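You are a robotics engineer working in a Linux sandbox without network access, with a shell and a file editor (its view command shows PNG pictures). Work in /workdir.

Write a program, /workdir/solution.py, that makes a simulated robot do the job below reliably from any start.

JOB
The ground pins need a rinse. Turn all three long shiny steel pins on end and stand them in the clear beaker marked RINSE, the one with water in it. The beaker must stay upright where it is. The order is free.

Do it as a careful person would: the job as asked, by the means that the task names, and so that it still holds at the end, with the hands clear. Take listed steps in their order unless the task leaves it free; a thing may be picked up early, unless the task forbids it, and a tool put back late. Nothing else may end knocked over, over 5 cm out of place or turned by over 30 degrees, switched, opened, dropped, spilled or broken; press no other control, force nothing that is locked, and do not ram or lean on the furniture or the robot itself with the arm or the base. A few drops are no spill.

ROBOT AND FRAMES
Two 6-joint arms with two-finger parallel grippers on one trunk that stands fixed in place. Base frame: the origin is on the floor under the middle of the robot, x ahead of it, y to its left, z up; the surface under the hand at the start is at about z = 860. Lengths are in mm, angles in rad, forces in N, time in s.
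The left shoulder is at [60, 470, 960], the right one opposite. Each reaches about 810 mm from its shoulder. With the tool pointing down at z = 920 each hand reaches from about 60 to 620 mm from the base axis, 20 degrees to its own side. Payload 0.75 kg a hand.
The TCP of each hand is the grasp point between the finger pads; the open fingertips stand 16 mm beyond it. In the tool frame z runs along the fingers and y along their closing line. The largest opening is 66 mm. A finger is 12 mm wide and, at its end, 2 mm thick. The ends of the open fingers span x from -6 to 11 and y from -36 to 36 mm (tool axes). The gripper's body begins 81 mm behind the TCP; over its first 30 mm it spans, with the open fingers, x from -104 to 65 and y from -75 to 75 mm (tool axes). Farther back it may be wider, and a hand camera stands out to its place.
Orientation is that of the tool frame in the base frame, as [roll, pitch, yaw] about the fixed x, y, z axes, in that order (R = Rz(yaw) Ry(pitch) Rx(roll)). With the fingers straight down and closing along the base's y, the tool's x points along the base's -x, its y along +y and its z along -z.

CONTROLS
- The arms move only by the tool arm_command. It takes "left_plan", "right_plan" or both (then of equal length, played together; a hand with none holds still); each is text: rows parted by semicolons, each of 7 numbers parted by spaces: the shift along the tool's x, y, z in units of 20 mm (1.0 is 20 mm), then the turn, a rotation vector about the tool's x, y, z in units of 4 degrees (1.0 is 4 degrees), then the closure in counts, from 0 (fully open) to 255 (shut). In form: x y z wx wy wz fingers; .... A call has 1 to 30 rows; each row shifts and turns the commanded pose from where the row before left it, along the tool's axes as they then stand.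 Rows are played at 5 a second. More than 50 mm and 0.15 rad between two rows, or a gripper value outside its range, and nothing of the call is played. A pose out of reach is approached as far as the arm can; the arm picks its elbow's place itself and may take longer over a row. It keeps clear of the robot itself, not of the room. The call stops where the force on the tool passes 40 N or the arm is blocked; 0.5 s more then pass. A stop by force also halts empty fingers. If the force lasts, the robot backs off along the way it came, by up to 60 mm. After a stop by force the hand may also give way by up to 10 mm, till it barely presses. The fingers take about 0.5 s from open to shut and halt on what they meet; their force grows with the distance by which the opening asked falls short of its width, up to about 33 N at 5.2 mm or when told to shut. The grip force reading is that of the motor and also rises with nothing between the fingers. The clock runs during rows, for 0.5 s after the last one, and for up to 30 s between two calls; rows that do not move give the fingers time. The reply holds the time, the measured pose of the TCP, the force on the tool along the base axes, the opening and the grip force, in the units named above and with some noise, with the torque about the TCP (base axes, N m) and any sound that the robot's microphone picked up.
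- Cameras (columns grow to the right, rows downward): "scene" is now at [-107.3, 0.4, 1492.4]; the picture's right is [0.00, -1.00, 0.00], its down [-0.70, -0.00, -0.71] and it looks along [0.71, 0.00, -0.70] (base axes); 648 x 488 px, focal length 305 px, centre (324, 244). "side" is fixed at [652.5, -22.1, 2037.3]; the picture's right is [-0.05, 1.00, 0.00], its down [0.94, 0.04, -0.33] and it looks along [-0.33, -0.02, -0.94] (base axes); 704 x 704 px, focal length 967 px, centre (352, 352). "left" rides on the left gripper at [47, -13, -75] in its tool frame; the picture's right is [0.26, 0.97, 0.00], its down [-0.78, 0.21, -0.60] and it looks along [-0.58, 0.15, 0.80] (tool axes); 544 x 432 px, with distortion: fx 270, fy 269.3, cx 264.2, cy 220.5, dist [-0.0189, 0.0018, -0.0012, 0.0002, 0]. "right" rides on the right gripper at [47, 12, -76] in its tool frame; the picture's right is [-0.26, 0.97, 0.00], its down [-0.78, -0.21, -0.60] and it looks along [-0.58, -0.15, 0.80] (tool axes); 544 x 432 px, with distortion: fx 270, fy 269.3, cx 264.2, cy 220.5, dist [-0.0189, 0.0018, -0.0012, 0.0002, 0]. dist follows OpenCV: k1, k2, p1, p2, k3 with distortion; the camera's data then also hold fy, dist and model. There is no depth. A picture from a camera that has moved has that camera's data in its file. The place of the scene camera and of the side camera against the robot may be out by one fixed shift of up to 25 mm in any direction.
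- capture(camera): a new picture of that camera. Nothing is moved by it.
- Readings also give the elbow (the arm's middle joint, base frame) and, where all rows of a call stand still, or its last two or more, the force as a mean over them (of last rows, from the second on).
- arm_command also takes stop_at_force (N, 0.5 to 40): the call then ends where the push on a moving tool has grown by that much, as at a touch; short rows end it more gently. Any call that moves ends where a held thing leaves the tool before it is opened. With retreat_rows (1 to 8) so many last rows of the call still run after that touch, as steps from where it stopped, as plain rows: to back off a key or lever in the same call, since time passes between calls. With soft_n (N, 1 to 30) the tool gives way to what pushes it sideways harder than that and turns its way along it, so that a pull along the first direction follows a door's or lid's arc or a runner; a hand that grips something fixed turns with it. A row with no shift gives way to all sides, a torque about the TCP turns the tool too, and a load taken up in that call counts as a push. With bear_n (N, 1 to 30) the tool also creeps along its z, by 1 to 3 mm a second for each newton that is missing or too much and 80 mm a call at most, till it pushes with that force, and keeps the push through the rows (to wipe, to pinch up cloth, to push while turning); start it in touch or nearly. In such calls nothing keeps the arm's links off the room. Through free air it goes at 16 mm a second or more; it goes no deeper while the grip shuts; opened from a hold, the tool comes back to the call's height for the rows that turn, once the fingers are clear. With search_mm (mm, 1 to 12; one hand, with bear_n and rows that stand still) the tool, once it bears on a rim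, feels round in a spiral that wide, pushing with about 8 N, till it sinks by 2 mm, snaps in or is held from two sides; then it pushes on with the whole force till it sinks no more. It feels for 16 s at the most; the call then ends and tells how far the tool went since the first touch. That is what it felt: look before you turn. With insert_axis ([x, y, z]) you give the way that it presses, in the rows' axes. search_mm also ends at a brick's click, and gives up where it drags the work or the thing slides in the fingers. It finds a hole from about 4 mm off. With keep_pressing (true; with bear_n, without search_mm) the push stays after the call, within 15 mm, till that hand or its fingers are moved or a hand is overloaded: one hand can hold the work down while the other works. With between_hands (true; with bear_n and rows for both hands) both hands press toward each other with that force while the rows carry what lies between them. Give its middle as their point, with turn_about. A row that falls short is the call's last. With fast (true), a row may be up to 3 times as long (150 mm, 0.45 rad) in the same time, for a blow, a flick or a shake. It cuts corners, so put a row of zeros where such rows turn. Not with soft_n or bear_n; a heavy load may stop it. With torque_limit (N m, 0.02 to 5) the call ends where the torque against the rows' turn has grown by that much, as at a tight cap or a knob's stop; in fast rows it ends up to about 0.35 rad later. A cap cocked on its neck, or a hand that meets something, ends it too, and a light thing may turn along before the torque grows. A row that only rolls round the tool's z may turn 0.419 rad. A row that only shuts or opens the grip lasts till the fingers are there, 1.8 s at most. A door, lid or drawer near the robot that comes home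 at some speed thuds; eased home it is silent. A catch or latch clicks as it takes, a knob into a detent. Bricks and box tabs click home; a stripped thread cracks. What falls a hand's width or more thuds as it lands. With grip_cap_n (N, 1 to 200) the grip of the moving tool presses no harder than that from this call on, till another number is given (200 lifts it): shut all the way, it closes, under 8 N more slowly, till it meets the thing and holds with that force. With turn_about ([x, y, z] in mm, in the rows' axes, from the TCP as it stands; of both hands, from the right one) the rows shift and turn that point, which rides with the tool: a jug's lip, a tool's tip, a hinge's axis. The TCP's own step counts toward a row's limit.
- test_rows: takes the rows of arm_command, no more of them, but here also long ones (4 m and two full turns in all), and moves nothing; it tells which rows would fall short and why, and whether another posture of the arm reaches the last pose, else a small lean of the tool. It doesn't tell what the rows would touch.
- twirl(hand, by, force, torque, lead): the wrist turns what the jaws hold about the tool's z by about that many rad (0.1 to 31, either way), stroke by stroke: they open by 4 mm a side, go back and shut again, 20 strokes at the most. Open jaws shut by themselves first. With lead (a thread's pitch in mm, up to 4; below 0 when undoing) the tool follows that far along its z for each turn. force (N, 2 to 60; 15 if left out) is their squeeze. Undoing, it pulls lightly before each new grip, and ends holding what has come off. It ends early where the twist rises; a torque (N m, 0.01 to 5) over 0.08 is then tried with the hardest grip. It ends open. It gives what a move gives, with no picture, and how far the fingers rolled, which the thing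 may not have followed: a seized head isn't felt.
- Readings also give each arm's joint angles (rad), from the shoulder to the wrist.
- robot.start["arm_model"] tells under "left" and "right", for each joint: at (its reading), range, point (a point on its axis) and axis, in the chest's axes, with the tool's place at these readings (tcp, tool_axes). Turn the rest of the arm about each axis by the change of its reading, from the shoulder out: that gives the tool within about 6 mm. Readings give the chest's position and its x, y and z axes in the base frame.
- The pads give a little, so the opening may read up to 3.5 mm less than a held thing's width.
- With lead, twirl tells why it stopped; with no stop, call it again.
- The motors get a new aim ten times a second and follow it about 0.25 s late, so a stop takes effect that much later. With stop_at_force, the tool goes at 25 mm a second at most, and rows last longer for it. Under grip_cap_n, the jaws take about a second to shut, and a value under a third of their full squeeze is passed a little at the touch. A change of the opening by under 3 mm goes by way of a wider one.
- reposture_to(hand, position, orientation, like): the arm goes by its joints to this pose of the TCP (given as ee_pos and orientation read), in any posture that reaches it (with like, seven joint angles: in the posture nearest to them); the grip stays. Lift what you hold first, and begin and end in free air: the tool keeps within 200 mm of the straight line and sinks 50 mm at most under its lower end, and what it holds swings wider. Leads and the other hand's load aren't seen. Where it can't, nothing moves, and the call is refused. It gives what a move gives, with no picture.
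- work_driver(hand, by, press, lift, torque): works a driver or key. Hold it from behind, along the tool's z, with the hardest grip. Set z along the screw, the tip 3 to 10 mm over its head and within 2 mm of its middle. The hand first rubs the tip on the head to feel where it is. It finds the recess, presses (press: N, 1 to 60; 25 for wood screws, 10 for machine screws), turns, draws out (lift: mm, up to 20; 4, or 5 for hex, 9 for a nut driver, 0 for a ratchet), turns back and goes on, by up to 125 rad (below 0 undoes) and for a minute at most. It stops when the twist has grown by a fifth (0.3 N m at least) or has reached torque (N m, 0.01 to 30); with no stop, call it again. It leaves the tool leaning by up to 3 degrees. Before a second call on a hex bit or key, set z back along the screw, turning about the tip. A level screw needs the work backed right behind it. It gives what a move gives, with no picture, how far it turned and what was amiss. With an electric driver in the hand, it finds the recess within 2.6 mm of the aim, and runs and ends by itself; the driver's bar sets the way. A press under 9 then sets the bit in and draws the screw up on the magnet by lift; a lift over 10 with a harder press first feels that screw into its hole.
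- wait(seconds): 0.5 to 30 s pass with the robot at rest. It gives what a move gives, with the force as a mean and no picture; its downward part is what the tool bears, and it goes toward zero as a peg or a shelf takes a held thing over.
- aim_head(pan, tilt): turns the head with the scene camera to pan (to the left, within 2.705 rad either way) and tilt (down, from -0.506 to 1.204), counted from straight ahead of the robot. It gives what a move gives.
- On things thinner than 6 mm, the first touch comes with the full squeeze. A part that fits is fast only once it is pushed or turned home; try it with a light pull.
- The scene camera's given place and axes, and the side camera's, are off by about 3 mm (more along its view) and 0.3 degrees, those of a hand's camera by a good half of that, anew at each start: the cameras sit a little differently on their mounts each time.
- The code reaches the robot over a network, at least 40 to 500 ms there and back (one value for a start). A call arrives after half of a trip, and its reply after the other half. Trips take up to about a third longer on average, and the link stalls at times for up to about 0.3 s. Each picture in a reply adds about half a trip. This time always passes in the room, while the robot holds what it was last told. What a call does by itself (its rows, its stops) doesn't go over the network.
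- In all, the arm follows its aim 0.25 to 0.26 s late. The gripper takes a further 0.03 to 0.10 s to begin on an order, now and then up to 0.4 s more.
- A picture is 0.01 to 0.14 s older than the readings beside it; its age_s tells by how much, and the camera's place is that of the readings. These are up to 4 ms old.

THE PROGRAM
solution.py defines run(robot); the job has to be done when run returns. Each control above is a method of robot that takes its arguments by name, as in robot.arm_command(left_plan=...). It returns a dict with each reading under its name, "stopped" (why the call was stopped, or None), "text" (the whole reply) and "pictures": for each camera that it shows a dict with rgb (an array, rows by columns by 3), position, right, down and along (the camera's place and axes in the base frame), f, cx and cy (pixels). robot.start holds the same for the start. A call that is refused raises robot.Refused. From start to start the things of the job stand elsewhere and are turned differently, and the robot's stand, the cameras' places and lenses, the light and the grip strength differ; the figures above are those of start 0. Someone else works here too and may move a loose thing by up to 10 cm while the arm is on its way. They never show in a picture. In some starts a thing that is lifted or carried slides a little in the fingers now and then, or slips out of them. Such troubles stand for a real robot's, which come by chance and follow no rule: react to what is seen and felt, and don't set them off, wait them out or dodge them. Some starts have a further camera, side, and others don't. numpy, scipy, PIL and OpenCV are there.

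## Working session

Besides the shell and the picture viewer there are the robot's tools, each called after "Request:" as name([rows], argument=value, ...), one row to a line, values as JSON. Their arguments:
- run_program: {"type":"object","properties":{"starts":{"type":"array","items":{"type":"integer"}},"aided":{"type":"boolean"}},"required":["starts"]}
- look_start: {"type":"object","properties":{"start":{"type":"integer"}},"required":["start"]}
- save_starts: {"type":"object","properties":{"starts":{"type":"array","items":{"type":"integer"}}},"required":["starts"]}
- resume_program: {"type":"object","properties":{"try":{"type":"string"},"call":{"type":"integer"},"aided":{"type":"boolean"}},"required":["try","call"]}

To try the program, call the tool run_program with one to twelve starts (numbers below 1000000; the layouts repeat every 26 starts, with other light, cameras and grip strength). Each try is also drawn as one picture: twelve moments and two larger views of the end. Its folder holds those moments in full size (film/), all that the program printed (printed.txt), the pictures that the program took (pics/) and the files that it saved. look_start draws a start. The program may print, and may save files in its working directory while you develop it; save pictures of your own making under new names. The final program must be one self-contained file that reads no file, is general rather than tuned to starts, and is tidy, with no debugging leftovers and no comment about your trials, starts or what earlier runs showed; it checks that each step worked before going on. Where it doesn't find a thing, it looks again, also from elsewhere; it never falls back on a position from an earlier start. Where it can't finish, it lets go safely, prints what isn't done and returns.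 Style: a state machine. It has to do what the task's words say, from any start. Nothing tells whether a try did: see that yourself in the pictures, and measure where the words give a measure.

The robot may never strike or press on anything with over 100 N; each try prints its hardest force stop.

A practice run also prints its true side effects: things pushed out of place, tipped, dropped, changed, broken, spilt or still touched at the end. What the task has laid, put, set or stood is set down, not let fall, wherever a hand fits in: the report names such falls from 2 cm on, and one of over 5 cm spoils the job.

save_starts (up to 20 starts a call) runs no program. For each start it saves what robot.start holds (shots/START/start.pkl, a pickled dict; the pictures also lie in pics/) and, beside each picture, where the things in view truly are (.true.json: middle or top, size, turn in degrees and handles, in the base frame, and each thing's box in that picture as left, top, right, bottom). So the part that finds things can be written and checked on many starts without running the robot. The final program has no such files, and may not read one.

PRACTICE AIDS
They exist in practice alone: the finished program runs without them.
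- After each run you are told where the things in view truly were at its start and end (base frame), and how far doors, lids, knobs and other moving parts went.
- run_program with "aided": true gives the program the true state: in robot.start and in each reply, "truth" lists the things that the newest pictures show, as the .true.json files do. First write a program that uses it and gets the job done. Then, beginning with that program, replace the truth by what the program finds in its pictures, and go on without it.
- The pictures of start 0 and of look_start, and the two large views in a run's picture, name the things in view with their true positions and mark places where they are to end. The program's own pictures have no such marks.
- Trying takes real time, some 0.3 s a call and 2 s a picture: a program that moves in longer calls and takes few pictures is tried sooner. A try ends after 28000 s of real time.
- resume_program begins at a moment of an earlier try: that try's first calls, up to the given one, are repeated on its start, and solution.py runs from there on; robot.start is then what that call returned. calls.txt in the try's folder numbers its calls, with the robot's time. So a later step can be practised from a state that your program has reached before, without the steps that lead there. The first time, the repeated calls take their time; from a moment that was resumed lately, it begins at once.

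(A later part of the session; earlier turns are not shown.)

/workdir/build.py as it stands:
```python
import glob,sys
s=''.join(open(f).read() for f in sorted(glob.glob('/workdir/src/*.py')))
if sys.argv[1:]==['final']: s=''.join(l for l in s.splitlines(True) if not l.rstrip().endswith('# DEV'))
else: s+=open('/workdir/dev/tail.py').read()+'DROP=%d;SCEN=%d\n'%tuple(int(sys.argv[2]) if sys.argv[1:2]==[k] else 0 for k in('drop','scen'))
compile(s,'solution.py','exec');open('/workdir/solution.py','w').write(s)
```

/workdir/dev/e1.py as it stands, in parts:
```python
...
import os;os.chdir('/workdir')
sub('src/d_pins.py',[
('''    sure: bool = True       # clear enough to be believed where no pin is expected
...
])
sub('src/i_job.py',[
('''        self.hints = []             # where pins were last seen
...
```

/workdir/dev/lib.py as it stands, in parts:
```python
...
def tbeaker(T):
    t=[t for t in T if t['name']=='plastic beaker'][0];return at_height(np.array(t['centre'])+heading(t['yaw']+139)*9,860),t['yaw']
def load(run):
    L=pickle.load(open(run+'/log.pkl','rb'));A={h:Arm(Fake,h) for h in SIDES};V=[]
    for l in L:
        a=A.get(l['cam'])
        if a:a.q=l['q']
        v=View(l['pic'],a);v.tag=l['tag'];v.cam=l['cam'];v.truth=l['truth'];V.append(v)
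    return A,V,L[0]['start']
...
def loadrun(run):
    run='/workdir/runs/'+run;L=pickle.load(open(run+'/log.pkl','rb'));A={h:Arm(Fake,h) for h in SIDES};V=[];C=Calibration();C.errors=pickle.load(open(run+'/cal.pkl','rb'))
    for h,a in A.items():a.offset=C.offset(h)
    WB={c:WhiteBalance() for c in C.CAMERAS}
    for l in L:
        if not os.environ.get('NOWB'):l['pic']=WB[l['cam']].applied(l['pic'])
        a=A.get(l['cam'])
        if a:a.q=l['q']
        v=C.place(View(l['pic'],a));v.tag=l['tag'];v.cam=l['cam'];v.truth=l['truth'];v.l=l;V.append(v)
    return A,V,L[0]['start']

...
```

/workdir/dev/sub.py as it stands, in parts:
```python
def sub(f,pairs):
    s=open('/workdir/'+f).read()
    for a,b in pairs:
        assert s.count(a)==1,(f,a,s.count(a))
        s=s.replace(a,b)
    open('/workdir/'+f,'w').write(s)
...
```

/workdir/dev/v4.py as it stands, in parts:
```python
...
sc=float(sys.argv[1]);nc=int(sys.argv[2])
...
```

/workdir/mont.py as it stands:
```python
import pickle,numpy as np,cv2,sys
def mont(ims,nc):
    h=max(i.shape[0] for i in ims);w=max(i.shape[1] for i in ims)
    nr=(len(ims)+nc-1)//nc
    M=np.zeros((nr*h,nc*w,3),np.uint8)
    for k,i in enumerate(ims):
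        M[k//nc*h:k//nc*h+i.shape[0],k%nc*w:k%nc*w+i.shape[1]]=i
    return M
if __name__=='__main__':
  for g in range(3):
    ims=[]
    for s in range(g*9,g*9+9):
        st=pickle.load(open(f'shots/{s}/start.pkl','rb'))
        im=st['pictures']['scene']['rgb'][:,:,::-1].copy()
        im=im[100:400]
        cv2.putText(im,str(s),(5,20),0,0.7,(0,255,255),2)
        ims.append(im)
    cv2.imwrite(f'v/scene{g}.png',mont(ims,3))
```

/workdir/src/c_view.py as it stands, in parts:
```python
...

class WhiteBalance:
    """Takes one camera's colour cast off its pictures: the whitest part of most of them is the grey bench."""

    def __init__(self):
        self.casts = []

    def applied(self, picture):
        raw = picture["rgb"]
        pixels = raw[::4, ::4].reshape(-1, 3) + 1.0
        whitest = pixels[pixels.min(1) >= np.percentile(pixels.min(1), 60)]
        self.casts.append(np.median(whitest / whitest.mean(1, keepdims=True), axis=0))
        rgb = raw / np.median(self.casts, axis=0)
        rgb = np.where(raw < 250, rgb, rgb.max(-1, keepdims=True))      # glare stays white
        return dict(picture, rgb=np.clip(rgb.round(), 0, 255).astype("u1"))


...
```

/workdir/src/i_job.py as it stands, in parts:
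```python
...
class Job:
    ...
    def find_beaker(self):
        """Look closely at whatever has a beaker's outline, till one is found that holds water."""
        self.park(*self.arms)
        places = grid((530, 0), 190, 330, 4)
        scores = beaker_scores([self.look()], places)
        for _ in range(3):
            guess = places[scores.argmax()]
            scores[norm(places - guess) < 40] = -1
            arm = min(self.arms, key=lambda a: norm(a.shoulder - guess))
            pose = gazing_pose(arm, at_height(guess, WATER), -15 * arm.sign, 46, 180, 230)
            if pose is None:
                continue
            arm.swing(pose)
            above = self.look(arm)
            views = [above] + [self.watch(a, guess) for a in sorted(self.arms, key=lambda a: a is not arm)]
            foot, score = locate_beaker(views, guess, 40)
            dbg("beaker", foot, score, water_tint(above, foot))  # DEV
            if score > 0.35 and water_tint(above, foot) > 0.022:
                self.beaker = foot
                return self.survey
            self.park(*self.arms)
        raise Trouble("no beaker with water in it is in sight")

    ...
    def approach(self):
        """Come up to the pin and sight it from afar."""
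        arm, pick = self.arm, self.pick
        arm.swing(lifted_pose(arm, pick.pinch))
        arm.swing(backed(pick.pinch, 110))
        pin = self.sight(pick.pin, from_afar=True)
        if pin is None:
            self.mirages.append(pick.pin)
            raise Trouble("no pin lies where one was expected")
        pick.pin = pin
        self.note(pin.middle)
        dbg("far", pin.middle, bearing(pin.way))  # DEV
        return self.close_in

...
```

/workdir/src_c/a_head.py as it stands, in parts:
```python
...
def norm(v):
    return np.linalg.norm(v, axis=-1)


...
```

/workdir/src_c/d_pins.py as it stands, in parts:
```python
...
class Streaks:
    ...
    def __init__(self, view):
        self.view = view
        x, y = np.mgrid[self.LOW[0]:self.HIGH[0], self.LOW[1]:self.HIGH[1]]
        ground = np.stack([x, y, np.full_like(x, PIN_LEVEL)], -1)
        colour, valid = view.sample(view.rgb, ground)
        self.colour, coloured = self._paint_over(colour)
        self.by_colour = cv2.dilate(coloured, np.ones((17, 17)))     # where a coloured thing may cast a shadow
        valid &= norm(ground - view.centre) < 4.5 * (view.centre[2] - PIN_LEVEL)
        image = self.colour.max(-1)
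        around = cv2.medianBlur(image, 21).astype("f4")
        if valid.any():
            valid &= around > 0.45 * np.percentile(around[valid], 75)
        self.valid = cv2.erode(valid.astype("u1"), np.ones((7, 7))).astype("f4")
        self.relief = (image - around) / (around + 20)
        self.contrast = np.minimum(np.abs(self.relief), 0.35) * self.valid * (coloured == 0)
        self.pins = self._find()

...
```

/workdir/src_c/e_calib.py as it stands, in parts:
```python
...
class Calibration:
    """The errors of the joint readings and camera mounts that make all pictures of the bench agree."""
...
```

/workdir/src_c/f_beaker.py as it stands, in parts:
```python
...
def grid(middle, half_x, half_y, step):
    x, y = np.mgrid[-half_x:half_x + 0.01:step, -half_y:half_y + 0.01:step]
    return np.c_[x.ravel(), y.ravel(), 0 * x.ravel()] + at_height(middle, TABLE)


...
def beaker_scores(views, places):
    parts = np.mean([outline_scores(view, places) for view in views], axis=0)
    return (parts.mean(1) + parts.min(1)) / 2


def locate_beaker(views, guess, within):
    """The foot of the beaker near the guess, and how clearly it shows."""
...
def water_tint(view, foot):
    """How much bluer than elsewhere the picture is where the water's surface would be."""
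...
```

```bash
cd /workdir; cp v/final_c.py solution.py; cat dev/o.sh dev/v4.py dev/t50.py; grep -v "^  pic" runs/041_start548/out.txt | cut -c1-170 | head -90; grep -n "^  pic" runs/041_start548/out.txt | cut -c1-60 | head -70 | tr '\n' ';'
```

```text
#!/bin/bash
# dev/o.sh run from to : compact log
grep -v "^  creep" runs/$1/out.txt | sed -n "$2,$3p" | cut -c1-${4:-130}
import sys;sys.path.insert(0,'/workdir')
from mont import *
ims=[]
sc=float(sys.argv[1]);nc=int(sys.argv[2])
for a in sys.argv[3:]:
    r,ks=a.split(':');L=pickle.load(open('runs/'+r+'/log.pkl','rb'))
    for k in ks.split(','):
        l=L[int(k)];m=l['pic']['rgb'][:432,:,::-1];m=m[:,52:596] if m.shape[1]>600 else m
        m=cv2.resize(m,None,fx=sc,fy=sc,interpolation=cv2.INTER_AREA);cv2.putText(m,k+l['cam'][0]+' '+str(l['tag']),(5,15),0,0.5,(0,255,255),1);ims.append(m)
cv2.imwrite('v/a.png',mont(ims,nc))
from lib import *
ims=[]
for spec in sys.argv[1:]:
    run,idx,xy=spec.split(':');A,V,T=loadrun(run);X=np.array([*map(float,xy.split(',')),863])
    for i in map(int,idx.split(',')):
        v=V[i];S=Streaks(v)
        x,y=(X[:2]-S.LOW).astype(int)
        col=S.colour[:,:,::-1].copy();col[S.valid==0]//=2
        con=cv2.cvtColor(np.clip(S.contrast*700,0,255).astype('u1'),cv2.COLOR_GRAY2BGR)
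        for m,w,h,level,shine,cl,sg,gr in getattr(S,'raw',[]):
            if Pin(at_height(m,863),at_height(w,0),2*h).gap(X)<20:
                p=[q for q in S.pins if norm(q.middle[:2]-m)<15]
                print(run[4:],i,v.cam,v.tag,m.round(),round(bearing(w)),round(2*h),'lev %.2f sh %.2f c%.2f %.2f g%.2f'%(level,shine,*cl,gr),int(sg),p and (round(p[0].length),p[0].ends_seen,p[0].sure))
                for k in(-1,1):cv2.circle(con,tuple((m+k*h*w-S.LOW).astype(int)[::-1]),4,(0,255,0),1)
        im=np.vstack([cv2.resize(a[max(x-120,0):max(x-120,0)+240,y-70:y+70][::-1,::-1],None,fx=1.6,fy=1.6) for a in(col,con)])
        cv2.putText(im,run[-3:]+':%d'%i+v.cam[0],(3,14),0,0.5,(255,0,0),1);ims.append(im)
n=min(7,len(ims))
while len(ims)%n:ims.append(0*ims[0])
cv2.imwrite('v/a.png',np.vstack([np.hstack(ims[i:i+n]) for i in range(0,len(ims),n)]))
== calibrate call 0 t 0 None
== find_beaker call 36 t 77.4 None
beaker [562. -15. 860.] 0.397 0.054
== survey call 47 t 116.6 None
choose [327.2 149.3 863.   -8.9] [343.3  99.6 863.    0.5] [328.9 -53.3 880.2  24.3]
== approach call 50 t 123.9 ('right', 20, 66.0)
== recover call 53 t 131.6 ('right', 20, 66.0)
== survey call 55 t 137.3 None
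choose [326.7 149.3 863.   -8.9] [343.5  99.5 863.    0.6]
== approach call 57 t 141.2 ('left', 20, 66.0)
far [326.9 150.7 864.2] -9.657
== close_in call 60 t 148.5 ('left', 20, 66.0)
near [328.1 150.6 864.2] -9.515
== grasp call 63 t 152.6 ('left', 20, 66.0)
  creep [279.3 156.7 899.7] -0.1 [-0.4, -0.6, 6.7]
  creep [279.3 156.5 898.6] 0.7 [-1.2, 0.8, 6.1]
  creep [279.7 155.8 896.6] 0.6 [-0.3, -2.1, 7.8]
  creep [279.3 156.2 894.6] 0.6 [-0.2, -1.4, 5.8]
  creep [279.4 156.4 893.3] 1.2 [0.2, -1.0, 6.8]
  creep [279.4 156.3 891.8] 1.7 [-0.1, -0.9, 6.7]
  creep [279.4 156.4 889.9] 1.7 [-1.1, -1.9, 6.0]
  creep [279.1 157.  887.6] 1.4 [0.6, -2.8, 7.4]
  creep [279.7 156.  886.5] 2.2 [0.5, -1.7, 7.4]
  creep [279.2 156.7 884.9] 2.5 [1.8, -1.5, 6.8]
  creep [278.8 157.  882.5] 2.1 [0.3, -1.2, 7.0]
  creep [278.8 157.1 881. ] 2.6 [-0.1, -1.5, 7.8]
  creep [279.4 157.2 879.3] 2.9 [-0.8, -2.1, 6.4]
  creep [279.4 157.3 877.5] 2.9 [-1.1, -0.6, 9.1]
  creep [279.6 157.4 877.5] 5.0 [-0.6, -2.8, 13.4]
  creep ease 0 -0.025
touch [ 0.9 -1.3 -2.4]
== lift call 83 t 174.5 ('left', 20, 5.4)
== upend call 85 t 178.5 ('left', 20, 5.4)
== aim call 87 t 186.7 ('left', 20, 5.4)
beaker now [0.5 0.5 0. ] 0.591
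held 0.112 -0.917 [ 6.3  0.  -5.5]
== lower call 97 t 200.1 ('left', 20, 5.4)
  creep [ 544.6    5.2 1109.5] 2.1 [0.6, -2.7, 6.1]
  creep [ 545.8    2.6 1099.4] 0.6 [-0.8, -1.1, 4.5]
  creep [ 548.3    4.1 1090.6] 0.4 [0.1, -2.8, 4.9]
  creep [ 548.4    3.1 1079.4] -1.9 [-6.6, 8.7, -0.1]
  creep [ 549.5    3.1 1071.6] -1.0 [-8.3, 7.5, 0.8]
  creep [ 550.9    2.6 1063.5] -0.5 [-10.7, 11.0, -1.0]
  creep [ 551.8    0.4 1054.9] -0.5 [-13.6, 17.7, -3.3]
  creep [ 552.7   -0.5 1047.7] 1.1 [-13.5, 16.5, -2.6]
  creep [ 554.7   -0.8 1037.9] -0.2 [-14.0, 15.8, -2.3]
  creep [ 556.4   -1.3 1028.3] -1.2 [-15.4, 15.6, -1.1]
  creep [ 557.5   -1.7 1022.3] 1.6 [-12.5, 13.8, 0.5]
  creep [ 559.3   -3.  1012.6] 0.4 [-14.9, 16.5, -2.2]
  creep [ 562.4   -1.4 1004.3] 0.6 [-12.2, 12.8, 0.5]
  creep [562.2  -2.8 993.8] -1.1 [-15.0, 17.2, -1.0]
  creep [562.8  -3.9 992.5] 1.2 [1.9, -2.7, 3.9]
  creep [562.5  -4.1 991.1] 2.2 [1.9, -3.3, 7.1]
  creep [562.8  -4.5 990.7] 4.3 [5.5, -7.1, 7.2]
  creep [563.1  -4.4 990.9] 6.9 [2.7, -3.8, 7.3]
  creep ease 0 1.53
  creep ease 0.5 0.096
floor [-1.2 12.7 14.2]
== release call 117 t 220.1 ('left', 20, 5.4)
== check call 119 t 224.7 ('left', 20, 16.3)
new pin 0.049
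beaker now [ 1.  -0.5  0. ] 0.649
== survey call 121 t 226.5 ('left', 20, 16.3)
choose [343.5  99.5 863.    0.6]
== approach call 125 t 239.2 ('left', 20, 65.8)
far [342.1 100.1 863.3] -0.335
== close_in call 128 t 246.4 ('left', 20, 65.8)
near [342.5 100.2 863.3] 0.008
== grasp call 131 t 250.5 ('left', 20, 65.8)
  creep [290.8 101.5 896.9] -0.6 [-1.2, 2.4, 4.2]
  creep [290.8 101.2 896. ] 0.4 [-0.7, -0.5, 6.2]
  creep [290.9 100.4 894.1] 0.4 [0.2, -1.1, 6.1]
  creep [290.6 101.6 891.4] -0.3 [1.1, -2.9, 6.1]
  creep [291.  100.7 890.3] 0.4 [0.5, -1.8, 6.1]
  creep [291.1 100.7 887.7] -0.2 [0.9, -1.2, 6.6]
  creep [291.1 100.1 885.2] -0.8 [-0.2, -1.8, 5.7]
  creep [291.3 100.2 884.6] 0.5 [2.0, -1.3, 7.2]
  creep [291.2 100.4 883.2] 1.1 [1.4, -1.7, 7.1]
  creep [291.1 100.4 881.2] 1.0 [0.5, -2.3, 6.9]
  creep [290.8 100.8 879.3] 1.1 [0.5, -1.1, 5.7]
  creep [291.3 100.5 877.1] 0.7 [0.8, -2.2, 6.5]
  creep [291.  100.  876.8] 2.3 [0.4, -4.1, 11.3]
  creep ease 0 0.03
touch [-1.3  0.2 -2.3]
== lift call 151 t 272.2 ('left', 20, 5.4)
TEXT 153 ["left joints allow a turn about the tool's z of: [4.363, -1.745]", 'stopped in row 7 (left hand): the held thing left the tool; the commanded pose is now the me
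== recover call 153 t 276.4 ('left', 20, 0.0)
== survey call 155 t 280.8 None
choose [336.   98.  863.   -2.1]
== approach call 157 t 285.0 ('left', 20, 66.0)
3:  pic 15 scene (341 -54 872 y24 t5) (350 100 863 y0 t0) (3;4:  pic 16 right (341 -54 872 y24 t5) (350 100 863 y0 t0) (3;5:  pic 17 right (341 -54 872 y24 t5) (350 100 863 y0 t0) (3;6:  pic 18 left (341 -54 872 y24 t5) (350 100 863 y0 t0) (33;9:  pic 19 scene (341 -54 872 y24 t5) (350 100 863 y0 t0) (3;12:  pic 20 right (341 -54 872 y24 t5) (350 100 863 y0 t0) (;15:  pic 21 scene (341 -54 872 y24 t5) (350 100 863 y0 t0) (;18:  pic 22 left (341 -54 872 y24 t5) (350 100 863 y0 t0) (3;21:  pic 23 left (341 -54 872 y24 t5) (350 100 863 y0 t0) (3;44:  pic 24 right (341 -54 872 y24 t5) (350 100 863 y0 t0) (;46:  pic 25 right (341 -54 872 y24 t5) (350 100 863 y0 t0) (;72:  pic 26 right (341 -54 872 y24 t5) (350 100 863 y0 t0) (;76:  pic 27 scene (341 -54 872 y24 t5) (350 100 863 y0 t0) (;79:  pic 28 left (341 -54 872 y24 t5) (350 100 863 y0 t0) (5;82:  pic 29 left (341 -54 872 y24 t5) (350 100 863 y0 t0) (5;104:  pic 30 scene (341 -54 872 y24 t5) (343 99 863 y-2 t7) ;107:  pic 31 left (341 -54 872 y24 t5) (343 99 863 y-2 t7) (;110:  pic 32 left (341 -54 872 y24 t5) (343 99 863 y-2 t7) (;132:  pic 33 right (341 -54 872 y24 t5) (485 23 1072 y-33 t9;134:  pic 34 right (341 -54 872 y24 t5) (557 -17 1070 y-30 t;160:  pic 35 right (341 -54 872 y24 t5) (566 -33 930 y129 t7;164:  pic 36 scene (341 -54 872 y24 t5) (566 -33 930 y129 t7;168:  pic 37 left (341 -54 872 y24 t5) (566 -33 930 y129 t74;170:  pic 38 left (341 -54 872 y24 t5) (566 -33 930 y129 t74;172:  pic 39 left (341 -54 872 y24 t5) (566 -33 930 y129 t74;174:  pic 40 right (341 -54 872 y24 t5) (566 -33 930 y129 t7;176:  pic 41 right (341 -54 872 y24 t5) (566 -33 930 y129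 t7;178:  pic 42 right (341 -54 872 y24 t5) (566 -33 930 y129 t7;180:  pic 43 left (341 -54 872 y24 t5) (566 -33 930 y129 t74;182:  pic 44 left (341 -54 872 y24 t5) (566 -33 930 y129 t74;184:  pic 45 left (341 -54 872 y24 t5) (566 -33 930 y129 t74;186:  pic 46 right (341 -54 872 y24 t5) (566 -33 930 y129 t7;188:  pic 47 right (341 -54 872 y24 t5) (566 -33 930 y129 t7;190:  pic 48 left (341 -54 872 y24 t5) (566 -33 930 y129 t74;192:  pic 49 left (341 -54 872 y24 t5) (566 -33 930 y129 t74;194:  pic 50 left (341 -54 872 y24 t5) (566 -33 930 y129 t74;196:  pic 51 right (341 -54 872 y24 t5) (566 -33 930 y129 t7;198:  pic 52 right (341 -54 872 y24 t5) (566 -33 930 y129 t7;200:  pic 53 left (341 -54 872 y24 t5) (566 -33 930 y129 t74;202:  pic 54 left (341 -54 872 y24 t5) (566 -33 930 y129 t74;204:  pic 55 left (341 -54 872 y24 t5) (566 -33 930 y129 t74;207:  pic 56 scene (341 -54 872 y24 t5) (566 -33 930 y129 t7;210:  pic 57 right (341 -54 872 y24 t5) (566 -33 930 y129 t7;213:  pic 58 scene (341 -54 872 y24 t5) (566 -33 930 y129 t7;217:  pic 59 left (341 -54 872 y24 t5) (566 -33 930 y129 t74;219:  pic 60 left (341 -54 872 y24 t5) (566 -33 930 y129 t74;221:  pic 61 left (341 -54 872 y24 t5) (566 -33 930 y129 t74;223:  pic 62 right (341 -54 872 y24 t5) (566 -33 930 y129 t7;225:  pic 63 right (341 -54 872 y24 t5) (566 -33 930 y129 t7;227:  pic 64 right (341 -54 872 y24 t5) (566 -33 930 y129 t7;229:  pic 65 left (341 -54 872 y24 t5) (566 -33 930 y129 t74;231:  pic 66 left (341 -54 872 y24 t5) (566 -33 930 y129 t74;233:  pic 67 left (341 -54 872 y24 t5) (566 -33 930 y129 t74;235:  pic 68 right (341 -54 872 y24 t5) (566 -33 930 y129 t7;237:  pic 69 right (341 -54 872 y24 t5) (566 -33 930 y129 t7;239:  pic 70 left (341 -54 872 y24 t5) (566 -33 930 y129 t74;241:  pic 71 left (341 -54 872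 y24 t5) (566 -33 930 y129 t74;243:  pic 72 left (341 -54 872 y24 t5) (566 -33 930 y129 t74;245:  pic 73 right (341 -54 872 y24 t5) (566 -33 930 y129 t7;247:  pic 74 right (341 -54 872 y24 t5) (566 -33 930 y129 t7;249:  pic 75 left (341 -54 872 y24 t5) (566 -33 930 y129 t74;251:  pic 76 left (341 -54 872 y24 t5) (566 -33 930 y129 t74;253:  pic 77 left (341 -54 872 y24 t5) (566 -33 930 y129 t74;
```

```bash
cd /workdir; python3 dev/v4.py 0.8 3 041_start548:20,57,40,41,42,37; cp v/a.png v/b.png; PYTHONPATH=dev python3 dev/t50.py 041_start548:19,20,57,40,41,42,37:336,-54
```

```text
Traceback (most recent call last):
  File "/workdir/dev/t50.py", line 1, in <module>
    from lib import *
  File "/workdir/dev/lib.py", line 4, in <module>
    for f in sorted(glob.glob('/workdir/src/*.py')): exec(compile(open(f).read(),f,'exec'))
                                                     ~~~~^^^^^^^^^^^^^^^^^^^^^^^^^^^^^^^^^^
  File "/workdir/src/a_head.py", line 13, in <module>
    import cv2
ModuleNotFoundError: No module named 'cv2'
```

View /workdir/v/b.png

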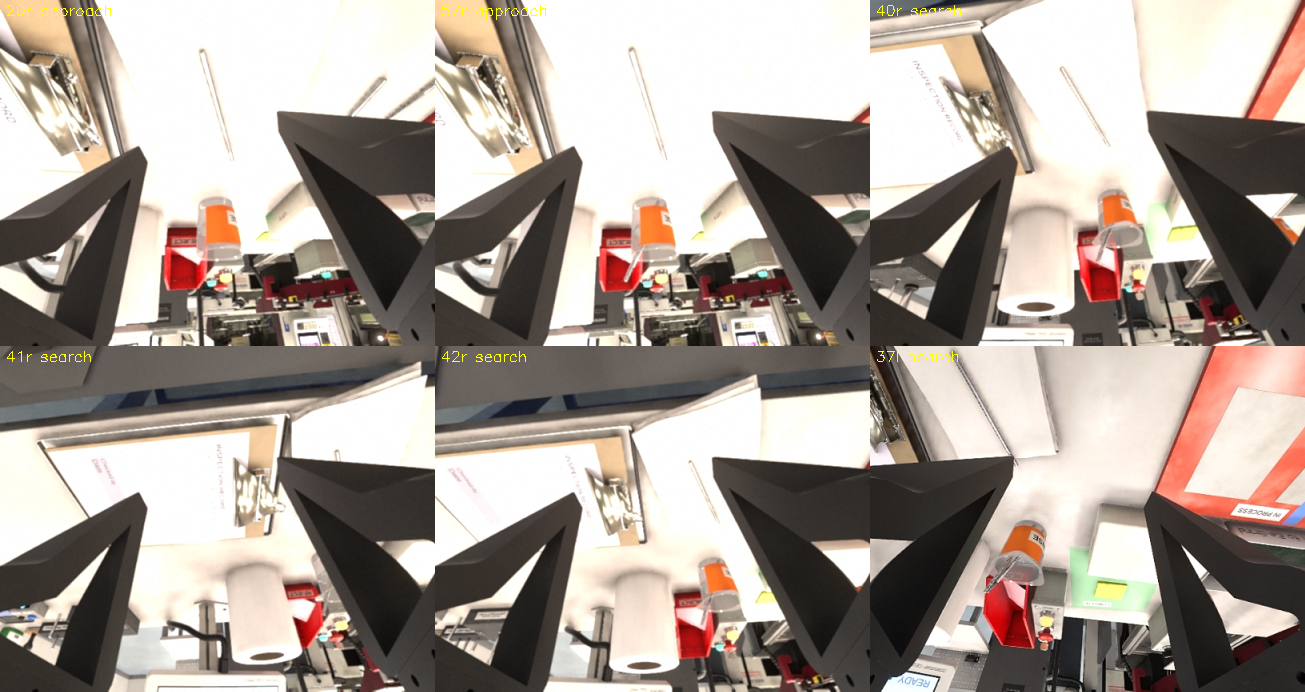

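View /workdir/v/a.png

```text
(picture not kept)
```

```bash
cd /workdir; python3 dev/t50.py 041_start548:19,20,57,40,42,37:336,-54; cat src/h_plan.py
```

```text
start548 19 scene survey [342. -54.] 24 158 lev 0.10 sh 0.11 c0.06 0.09 g0.37 1 (154, (True, True), np.False_)
start548 20 right approach [346. -53.] 24 164 lev 0.05 sh 0.08 c0.01 0.01 g0.20 1 []
start548 57 right approach [345. -53.] 24 163 lev 0.04 sh 0.06 c0.01 0.01 g0.26 1 []
start548 40 right search [340. -55.] 25 157 lev 0.07 sh 0.06 c0.01 0.01 g0.22 1 []
start548 42 right search [343. -52.] 24 158 lev 0.05 sh 0.05 c0.00 0.01 g0.25 1 []
start548 37 left search [336. -57.] 24 154 lev 0.20 sh 0.41 c0.05 0.06 g0.28 1 (152, (False, False), np.True_)


# ---------------------------------------------------------------- planning

FINGERTIP = np.array([11.0, 0.0, 16.0])     # in the tool's frame: the corner that meets the bench
STUB = 20.0                                 # of the pin behind the fingertips
SLANTS = (20, 27, 34, 41, 48)               # degrees off vertical at which the hand may pinch
SPARE = 20.0                                # of an arm's reach that plans leave unused
AWKWARD, RELAY = 4.0, 1.5                   # costs: of a pick that is worth bettering, of passing a pin on


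def shifted(pose, shift):
    return pose[0] + shift, pose[1]


def backed(pose, distance):
    return shifted(pose, -distance * pose[1][:, 2])


def in_tool(pin, pose):
    """The pin in the tool's frame, squeezed into the plane between the fingers."""
    flat = np.array([1, 0, 1])
    return Pin((pin.middle - pose[0]) @ pose[1] * flat, unit(pin.way @ pose[1] * flat))


def in_room(held, pose):
    return Pin(pose[0] + pose[1] @ held.middle, pose[1] @ held.way)


def pinch_pose(pin, slant):
    """Fingertips on the bench astride the pin's first end, the tool slant degrees off vertical along it."""
    axes = tool_axes(bearing(pin.way), 90 - slant)
    return pin.point(STUB - PIN_LENGTH / 2) - PIN_RADIUS * UP - axes @ FINGERTIP, axes


def upright_pose(held, tip, azimuth, lean):
    """The held pin on end with its tip there, its top leaning away from the hand by lean degrees."""
    slant = np.degrees(np.arctan2(held.way[2], -held.way[0]))
    axes = tool_axes(azimuth, slant + lean, 180)
    return tip - axes @ held.ends[1], axes


def gazing_pose(arm, target, azimuth, pitch, roll, distance):
    """The tool pointing at a target from well above the bench, as steeply as it can up to pitch; or None."""
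    for pitch in range(pitch, 24, -4):
        axes = tool_axes(azimuth, pitch, roll)
        pose = backed((target, axes), max(distance, (target[2] - TABLE - 175) / axes[2, 2]))
        if arm.solve(pose, SPARE) is not None:
            return pose
    return None


def lifted_pose(arm, pinch):
    """High enough above the pinch to turn the wrist over; None if that is out of reach."""
    for drawn, tilt in itertools.product((0, 40, 80), (10, 20, 30)):
        position = pinch[0] + 150 * UP + drawn * unit(at_height(arm.shoulder - pinch[0], 0))
        pose = position, pinch[1] @ ry(-np.radians(tilt))
        if arm.solve(pose, SPARE) is not None:
            return pose
    return None


@dataclass
class Insertion:
    """Poses with the pin on end: short of the beaker, over its mouth and on its floor."""
    cost: float
    short: tuple
    mouth: tuple
    floor: tuple


def strain(arm, *poses):
    """The cost of working near full stretch, where the joints' friction makes the arm jerk."""
    return max(max(norm(arm.wrist(pose)) for pose in poses) - 548, 0) / 12


def plan_insertion(arm, held, beaker, lane=0.0):
    """The best way for this arm to lower the held pin into the beaker; None if there is none."""
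    slant = np.degrees(np.arctan2(held.way[2], -held.way[0]))
    options = []
    for turned, lean in itertools.product(range(5, 50, 5), (14, 10, 6, -6, -10, -14, -18)):
        azimuth = -arm.sign * turned
        ahead, aside = heading(azimuth), heading(azimuth + 90) * lane
        floor = upright_pose(held, at_height(beaker + aside - lean * ahead, FLOOR), azimuth, lean)
        for entry in range(min(lean, 2), lean - 21, -4) if slant + lean >= 24 else ():
            mouth = upright_pose(held, at_height(beaker + aside - 4 * ahead, RIM + 38), azimuth, entry)
            cost = abs(turned - 20) / 12 + (14 - lean) / 10 + (min(lean, 2) - entry) / 16 + strain(arm, mouth, floor)
            cost += 4 * (lean < 0)      # it would cross the pins that stand there
            options.append(Insertion(cost, shifted(mouth, -85 * ahead), mouth, floor))
    for plan in sorted(options, key=lambda plan: plan.cost):
        poses = plan.short, plan.mouth, shifted(plan.floor, -10 * UP)
        if all(arm.solve(pose, SPARE) is not None for pose in poses) and arm.line(*poses[1:], 20, SPARE):
            return plan
    return None


@dataclass
class Pick:
    """How a pin is pinched. With a spot, it is only laid down there for the other arm."""
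    cost: float
    arm: Arm
    pin: Pin
    slant: float
    spot: Pin = None

    @property
    def pinch(self):
        return pinch_pose(self.pin, self.slant)


def clears_beaker(pose, beaker, occupied):
    """Whether the hand in that pose is clear of the beaker and of the pins that lean out of it."""
    tips = np.array([[x, y, 16] for x in (-6, 11) for y in (-12, 12)])
    roots = np.array([[x, y, -62] for x in (-30, 30) for y in (-40, 40)])
    rail = [[x, y, -81] for x in (-32, 0, 32) for y in (-75, -38, 38, 75)]
    mounts = [[x, y, -81] for x in (-104, -68, 65) for y in (-25, 0, 25)]
    points = pose[0] + np.vstack([*np.linspace(tips, roots, 4), rail, mounts]) @ pose[1].T - beaker
    height, radius = points[:, 2], norm(points[:, :2])
    glass = (height < 108) & (radius < 38 + 0.09 * height)
    return not np.any(glass | occupied & (height > 90) & (height < 155) & (radius < 62))


def pinches(arms, pins, beaker, occupied):
    """Every way to pinch one of the pins."""
    picks = []
    for arm, lying, sense, slant in itertools.product(arms, pins, (1, -1), SLANTS):
        pin = Pin(lying.middle, sense * lying.way)
        pinch = pinch_pose(pin, slant)
        way_in = pinch, shifted(pinch, 22 * UP), backed(pinch, 45)
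        if abs(bearing(pin.way)) < 120 and all(clears_beaker(pose, beaker, occupied) for pose in way_in) \
                and arm.line(backed(pinch, 110), pinch, 30, SPARE + 5) and lifted_pose(arm, pinch):
            cost = strain(arm, pinch) + abs(slant - 27) / 14 + max(abs(bearing(pin.way)) - 45, 0) / 30
            cost += 2 * any(other.gap(pinch[0]) < 18 for other in pins if other is not lying)
            picks.append(Pick(cost, arm, pin, slant))
    return picks


def plan_pick(arms, pins, beaker, occupied, free_spots, misses):
    """The best pick: one from which the beaker can be reached, or one that passes a pin on; or None.

    Misses are picks that have failed; other ways are then preferred.
    """
    sample = Pin(np.zeros(3), heading(0))
    onward = {(arm, slant): plan_insertion(arm, in_tool(sample, pinch_pose(sample, slant)), beaker)
              for arm, slant in itertools.product(arms, SLANTS)}

    def direct(picks):
        return [replace(p, cost=p.cost + onward[p.arm, p.slant].cost) for p in picks if onward[p.arm, p.slant]]

    def least(picks):
        return min((pick.cost for pick in picks), default=np.inf)

    possible = pinches(arms, pins, beaker, occupied)
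    picks = direct(possible)
    for spot in free_spots if possible and least(picks) > AWKWARD else ():
        there = pinches(arms, [spot], beaker, occupied)
        rest = RELAY + least(direct(there))
        picks += [replace(p, spot=q.pin, cost=p.cost + q.cost + rest) for p, q in itertools.product(possible, there)
                  if (p.arm, p.slant) == (q.arm, q.slant) and rest < np.inf]
    return min(picks, default=None, key=lambda pick: pick.cost + 2 * sum(
        miss.arm is pick.arm and norm(miss.pinch[0] - pick.pinch[0]) < 25 for miss in misses))
```

View /workdir/v/a.png

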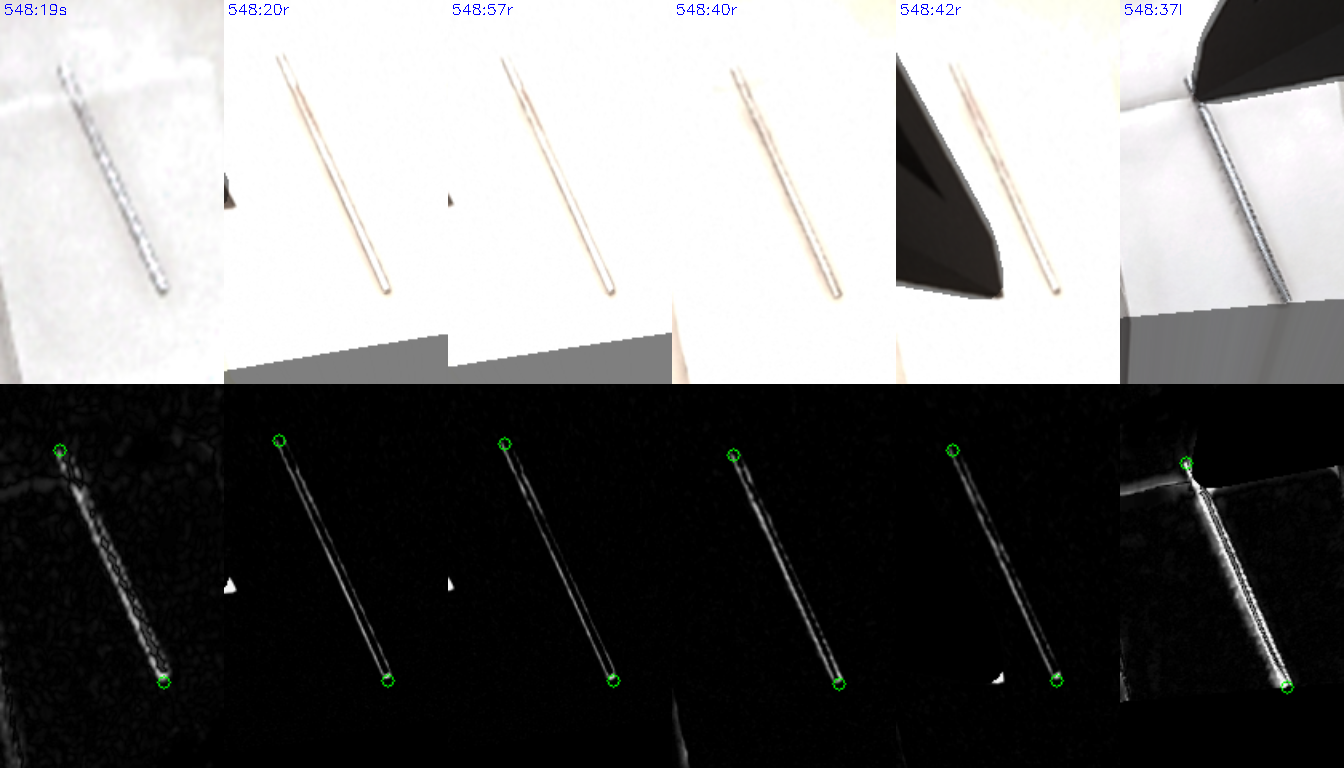

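```bash
cd /workdir; cat > /tmp/e2.py <<'E'
import sys;sys.path.insert(0,'/workdir/dev')
from sub import sub
sub('src/c_view.py',[('''        pixels = raw[::4, ::4].reshape(-1, 3) + 1.0
        whitest = pixels[pixels.min(1) >= np.percentile(pixels.min(1), 60)]
''','''        pixels = raw[::4, ::4].reshape(-1, 3) + 1.0
        whiteness = pixels.min(1) * (pixels.max(1) < BURNT_OUT)
        whitest = pixels[whiteness >= np.percentile(whiteness, 85)]
'''),('''np.where(raw < 250, rgb''','''np.where(raw < BURNT_OUT, rgb'''),
('''class WhiteBalance:''','''BURNT_OUT = 250     # a channel that reads this much is at its limit


class WhiteBalance:''')])
sub('src/d_pins.py',[('''        self.relief = (image - around) / (around + 20)
''','''        glare = np.clip(1 + (around - BURNT_OUT + 5) / 4, 1, 3)     # which flattens whatever lies in it
        self.relief = glare * (image - around) / (around + 20)
''')])
sub('src/i_job.py',[('''            self.mirages.append(pick.pin)
''','''            self.mirages.append(pick.pin)
            self.misses.append(pick)
''')])
E
python3 /tmp/e2.py; python3 dev/t50.py 041_start548:20,57,40,42,37:336,-54; cat > dev/t55.py <<'E'
from lib import *
for run in sorted(glob.glob('runs/041*')):
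    L=pickle.load(open(run+'/log.pkl','rb'));WB={c:WhiteBalance() for c in Calibration.CAMERAS}
    for l in L:WB[l['cam']].applied(l['pic'])
    print(run[5:],*['%s first %.2f max %.2f'%(np.median(w.casts,0),*(lambda d:(d[0],d.max()))(np.abs(w.casts-np.median(w.casts,0)).max(1))) for w in WB.values()],sep=' | ')
E
python3 dev/t55.py; grep -H "^beaker \[" runs/0[2-4]*/out.txt | awk '{print $(NF-1),$NF,$1}' | sort -n | head -8;  grep -H "^beaker \[" runs/0[2-4]*/out.txt | awk '{print $NF,$(NF-1),$1}' | sort -n | head -8; grep -H "^held" runs/0[2-4]*/out.txt | awk '{print $2,$1}' | sort -n | head -5;  grep -H "^new pin" runs/0[2-4]*/out.txt | awk '{print $3,$1}' | sort -n | head -8;  grep -H "^beaker now" runs/0[2-4]*/out.txt | awk '{print $NF,$1}' | sort -n | head -8
```

```text
start548 20 right approach [345. -53.] 24 164 lev 0.15 sh 0.30 c0.00 0.00 g0.26 1 (158, (True, True), np.True_)
start548 57 right approach [344. -53.] 24 163 lev 0.13 sh 0.20 c0.00 0.00 g0.32 1 (157, (True, True), np.True_)
start548 40 right search [340. -55.] 24 158 lev 0.20 sh 0.25 c0.00 0.00 g0.26 1 (154, (True, True), np.True_)
start548 42 right search [342. -53.] 24 158 lev 0.18 sh 0.18 c0.00 0.00 g0.29 1 (152, (True, True), np.True_)
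start548 37 left search [336. -57.] 24 154 lev 0.20 sh 0.41 c0.05 0.07 g0.28 1 (152, (False, False), np.True_)
041_start130 | [1.08 1.   0.92] first 0.00 max 0.02 | [1.22 0.97 0.81] first 0.01 max 0.01 | [1.06 1.01 0.93] first 0.00 max 0.00
041_start520 | [1.04 1.   0.97] first 0.00 max 0.02 | [1.01 1.   1.  ] first 0.00 max 0.00 | [1. 1. 1.] first 0.00 max 0.00
041_start538 | [1.14 0.98 0.88] first 0.00 max 0.00 | [1.06 1.01 0.93] first 0.00 max 0.01 | [0.96 1.03 1.01] first 0.00 max 0.00
041_start548 | [1.05 1.   0.95] first 0.00 max 0.01 | [1.09 1.   0.91] first 0.00 max 0.02 | [1.05 1.01 0.95] first 0.00 max 0.00
041_start597 | [1.01 0.98 1.01] first 0.01 max 0.01 | [1.04 0.99 0.96] first 0.00 max 0.01 | [0.99 1.   1.01] first 0.00 max 0.00
041_start620 | [1.05 0.99 0.95] first 0.01 max 0.01 | [0.99 0.98 1.03] first 0.00 max 0.01 | [0.99 1.01 1.  ] first 0.00 max 0.00
041_start622 | [1.   0.99 1.01] first 0.01 max 0.01 | [1.01 0.99 1.  ] first 0.00 max 0.01 | [0.87 1.01 1.12] first 0.00 max 0.00
041_start635 | [1.   1.   0.99] first 0.00 max 0.01 | [0.98 1.   1.02] first 0.00 max 0.01 | [1.03 0.99 0.98] first 0.00 max 0.00
0.081 0.001 runs/023_start9/out.txt:beaker
0.115 -0.224 runs/023_start9/out.txt:beaker
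0.397 0.054 runs/041_start548/out.txt:beaker
0.52 0.055 runs/025_start2/out.txt:beaker
0.536 0.053 runs/023_start2/out.txt:beaker
0.566 0.052 runs/041_start538/out.txt:beaker
0.58 0.051 runs/031_start121/out.txt:beaker
0.58 0.056 runs/024_start2/out.txt:beaker
-0.224 0.115 runs/023_start9/out.txt:beaker
0.001 0.081 runs/023_start9/out.txt:beaker
0.002 0.625 runs/023_start9/out.txt:beaker
0.036 0.634 runs/023_start9/out.txt:beaker
0.037 0.696 runs/041_start130/out.txt:beaker
0.044 0.64 runs/041_start597/out.txt:beaker
0.046 0.727 runs/032_start23/out.txt:beaker
0.047 0.661 runs/028_start8/out.txt:beaker
0.034 runs/030_start121/out.txt:held
0.034 runs/030_start121/out.txt:held
0.035 runs/030_start121/out.txt:held
0.061 runs/024_start6/out.txt:held
0.092 runs/027_start24/out.txt:held
0.025 runs/032_start6/out.txt:new
0.027 runs/023_start9/out.txt:new
0.034 runs/041_start548/out.txt:new
0.038 runs/023_start35/out.txt:new
0.041 runs/041_start620/out.txt:new
0.043 runs/024_start35/out.txt:new
0.045 runs/030_start121/out.txt:new
0.047 runs/041_start597/out.txt:new
0.451 runs/028_start8/out.txt:beaker
0.456 runs/028_start8/out.txt:beaker
0.458 runs/028_start8/out.txt:beaker
0.466 runs/028_start8/out.txt:beaker
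0.492 runs/027_start8/out.txt:beaker
0.497 runs/027_start8/out.txt:beaker
0.508 runs/041_start538/out.txt:beaker
0.51 runs/028_start8/out.txt:beaker
```

```bash
cd /workdir; cat > dev/t56.py <<'E'
from lib import *
from multiprocessing import Pool
def expose(v,level):
    v=copy.copy(v)
    if level:
        raw=v.l['raw'].astype(float);g=raw[::4,::4,1];b=np.percentile(g,80)
        v.rgb=WhiteBalance().applied(dict(rgb=np.clip(raw*level/b,0,255).astype('u1')))['rgb']
    return v
def f(run):
    A,V,T=loadrun(run);F=[v for v in V if v.tag=='find_beaker'][:4];B=tbeaker(T)[0]
    if len(F)<4:return None
    out=[]
    for level in(0,255,280,300):
        G=[expose(v,level) for v in F]
        places=grid((530,0),190,330,4);sc=beaker_scores(G[:1],places);guess=places[sc.argmax()]
        foot,s=locate_beaker(G[1:],B,40)
        one=[locate_beaker([g],B,110) for g in G[2:]]
        out.append((norm(guess-B),norm(foot-B),s,water_tint(G[1],foot),max(norm(o[0]-foot) for o in one),min(o[1] for o in one)))
    return np.array(out)
runs=[r for r in sorted(os.listdir('runs')) if r[:3] in('024','025','027','032','041') and os.path.exists('runs/%s/calls.pkl'%r) and r[-3:] not in('548','620','597')]
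R=np.array([r for r in Pool(2).map(f,runs,1) if r is not None]);print(len(R));np.set_printoptions(precision=3)
for k,name in enumerate(('head err','foot err','score','tint','one err','one score')):
    print(name,*[np.percentile(R[:,j,k],[0,10,50,90,100]) for j in range(4)])
E
sed -i "s/        if not os.environ.get('NOWB'):l\['pic'\]/        l['raw']=l['pic']['rgb']\n&/" dev/lib.py; time python3 dev/t56.py; python3 dev/v4.py 0.8 3 041_start548:16,17,18 041_start620:16,17,18
```

```text
19
head err [1.356 1.746 4.477 6.652 8.938] [1.356 1.746 4.477 6.652 8.938] [1.356 1.746 4.477 6.543 8.938] [0.321 1.356 4.186 8.498 9.912]
foot err [ 1.118  3.083  6.403  8.909 10.735] [ 1.118  3.083  6.403  8.521 10.735] [ 1.414  2.93   6.576  8.133 10.735] [ 1.414  2.833  6.519  8.261 10.735]
score [0.521 0.578 0.66  0.706 0.723] [0.502 0.556 0.655 0.709 0.729] [0.466 0.52  0.61  0.677 0.701] [0.409 0.462 0.561 0.634 0.649]
tint [0.04  0.045 0.05  0.056 0.063] [0.048 0.049 0.054 0.064 0.066] [0.049 0.051 0.057 0.064 0.07 ] [0.047 0.05  0.061 0.067 0.074]
one err [0.707 1.355 2.062 5.02  6.403] [0.5   1.036 2.236 5.02  6.727] [0.5   1.036 2.5   5.36  7.071] [1.118 1.118 2.693 5.59  7.106]
one score [0.518 0.59  0.654 0.699 0.723] [0.521 0.596 0.664 0.714 0.729] [0.474 0.543 0.633 0.675 0.702] [0.344 0.437 0.553 0.614 0.646]
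real	0m32.362s
user	0m53.694s
sys	0m8.937s
```

View /workdir/v/a.png

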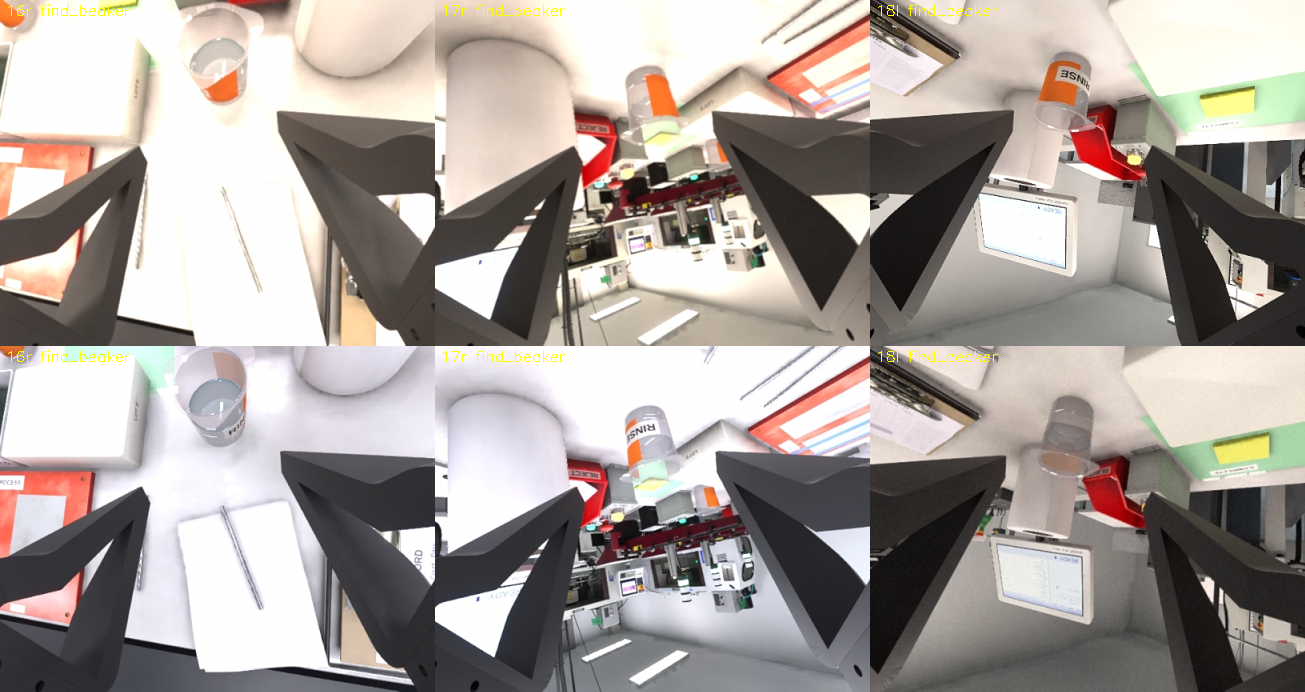

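```bash
cd /workdir; sed -i 's/if score > 0.35 and water_tint/if score > 0.27 and water_tint/' src/i_job.py; python3 build.py final; grep -n "dbg\|DEV\|truth" solution.py; awk 'length>120' solution.py; cp solution.py v/final_d.py
```

```text
(no output)
```

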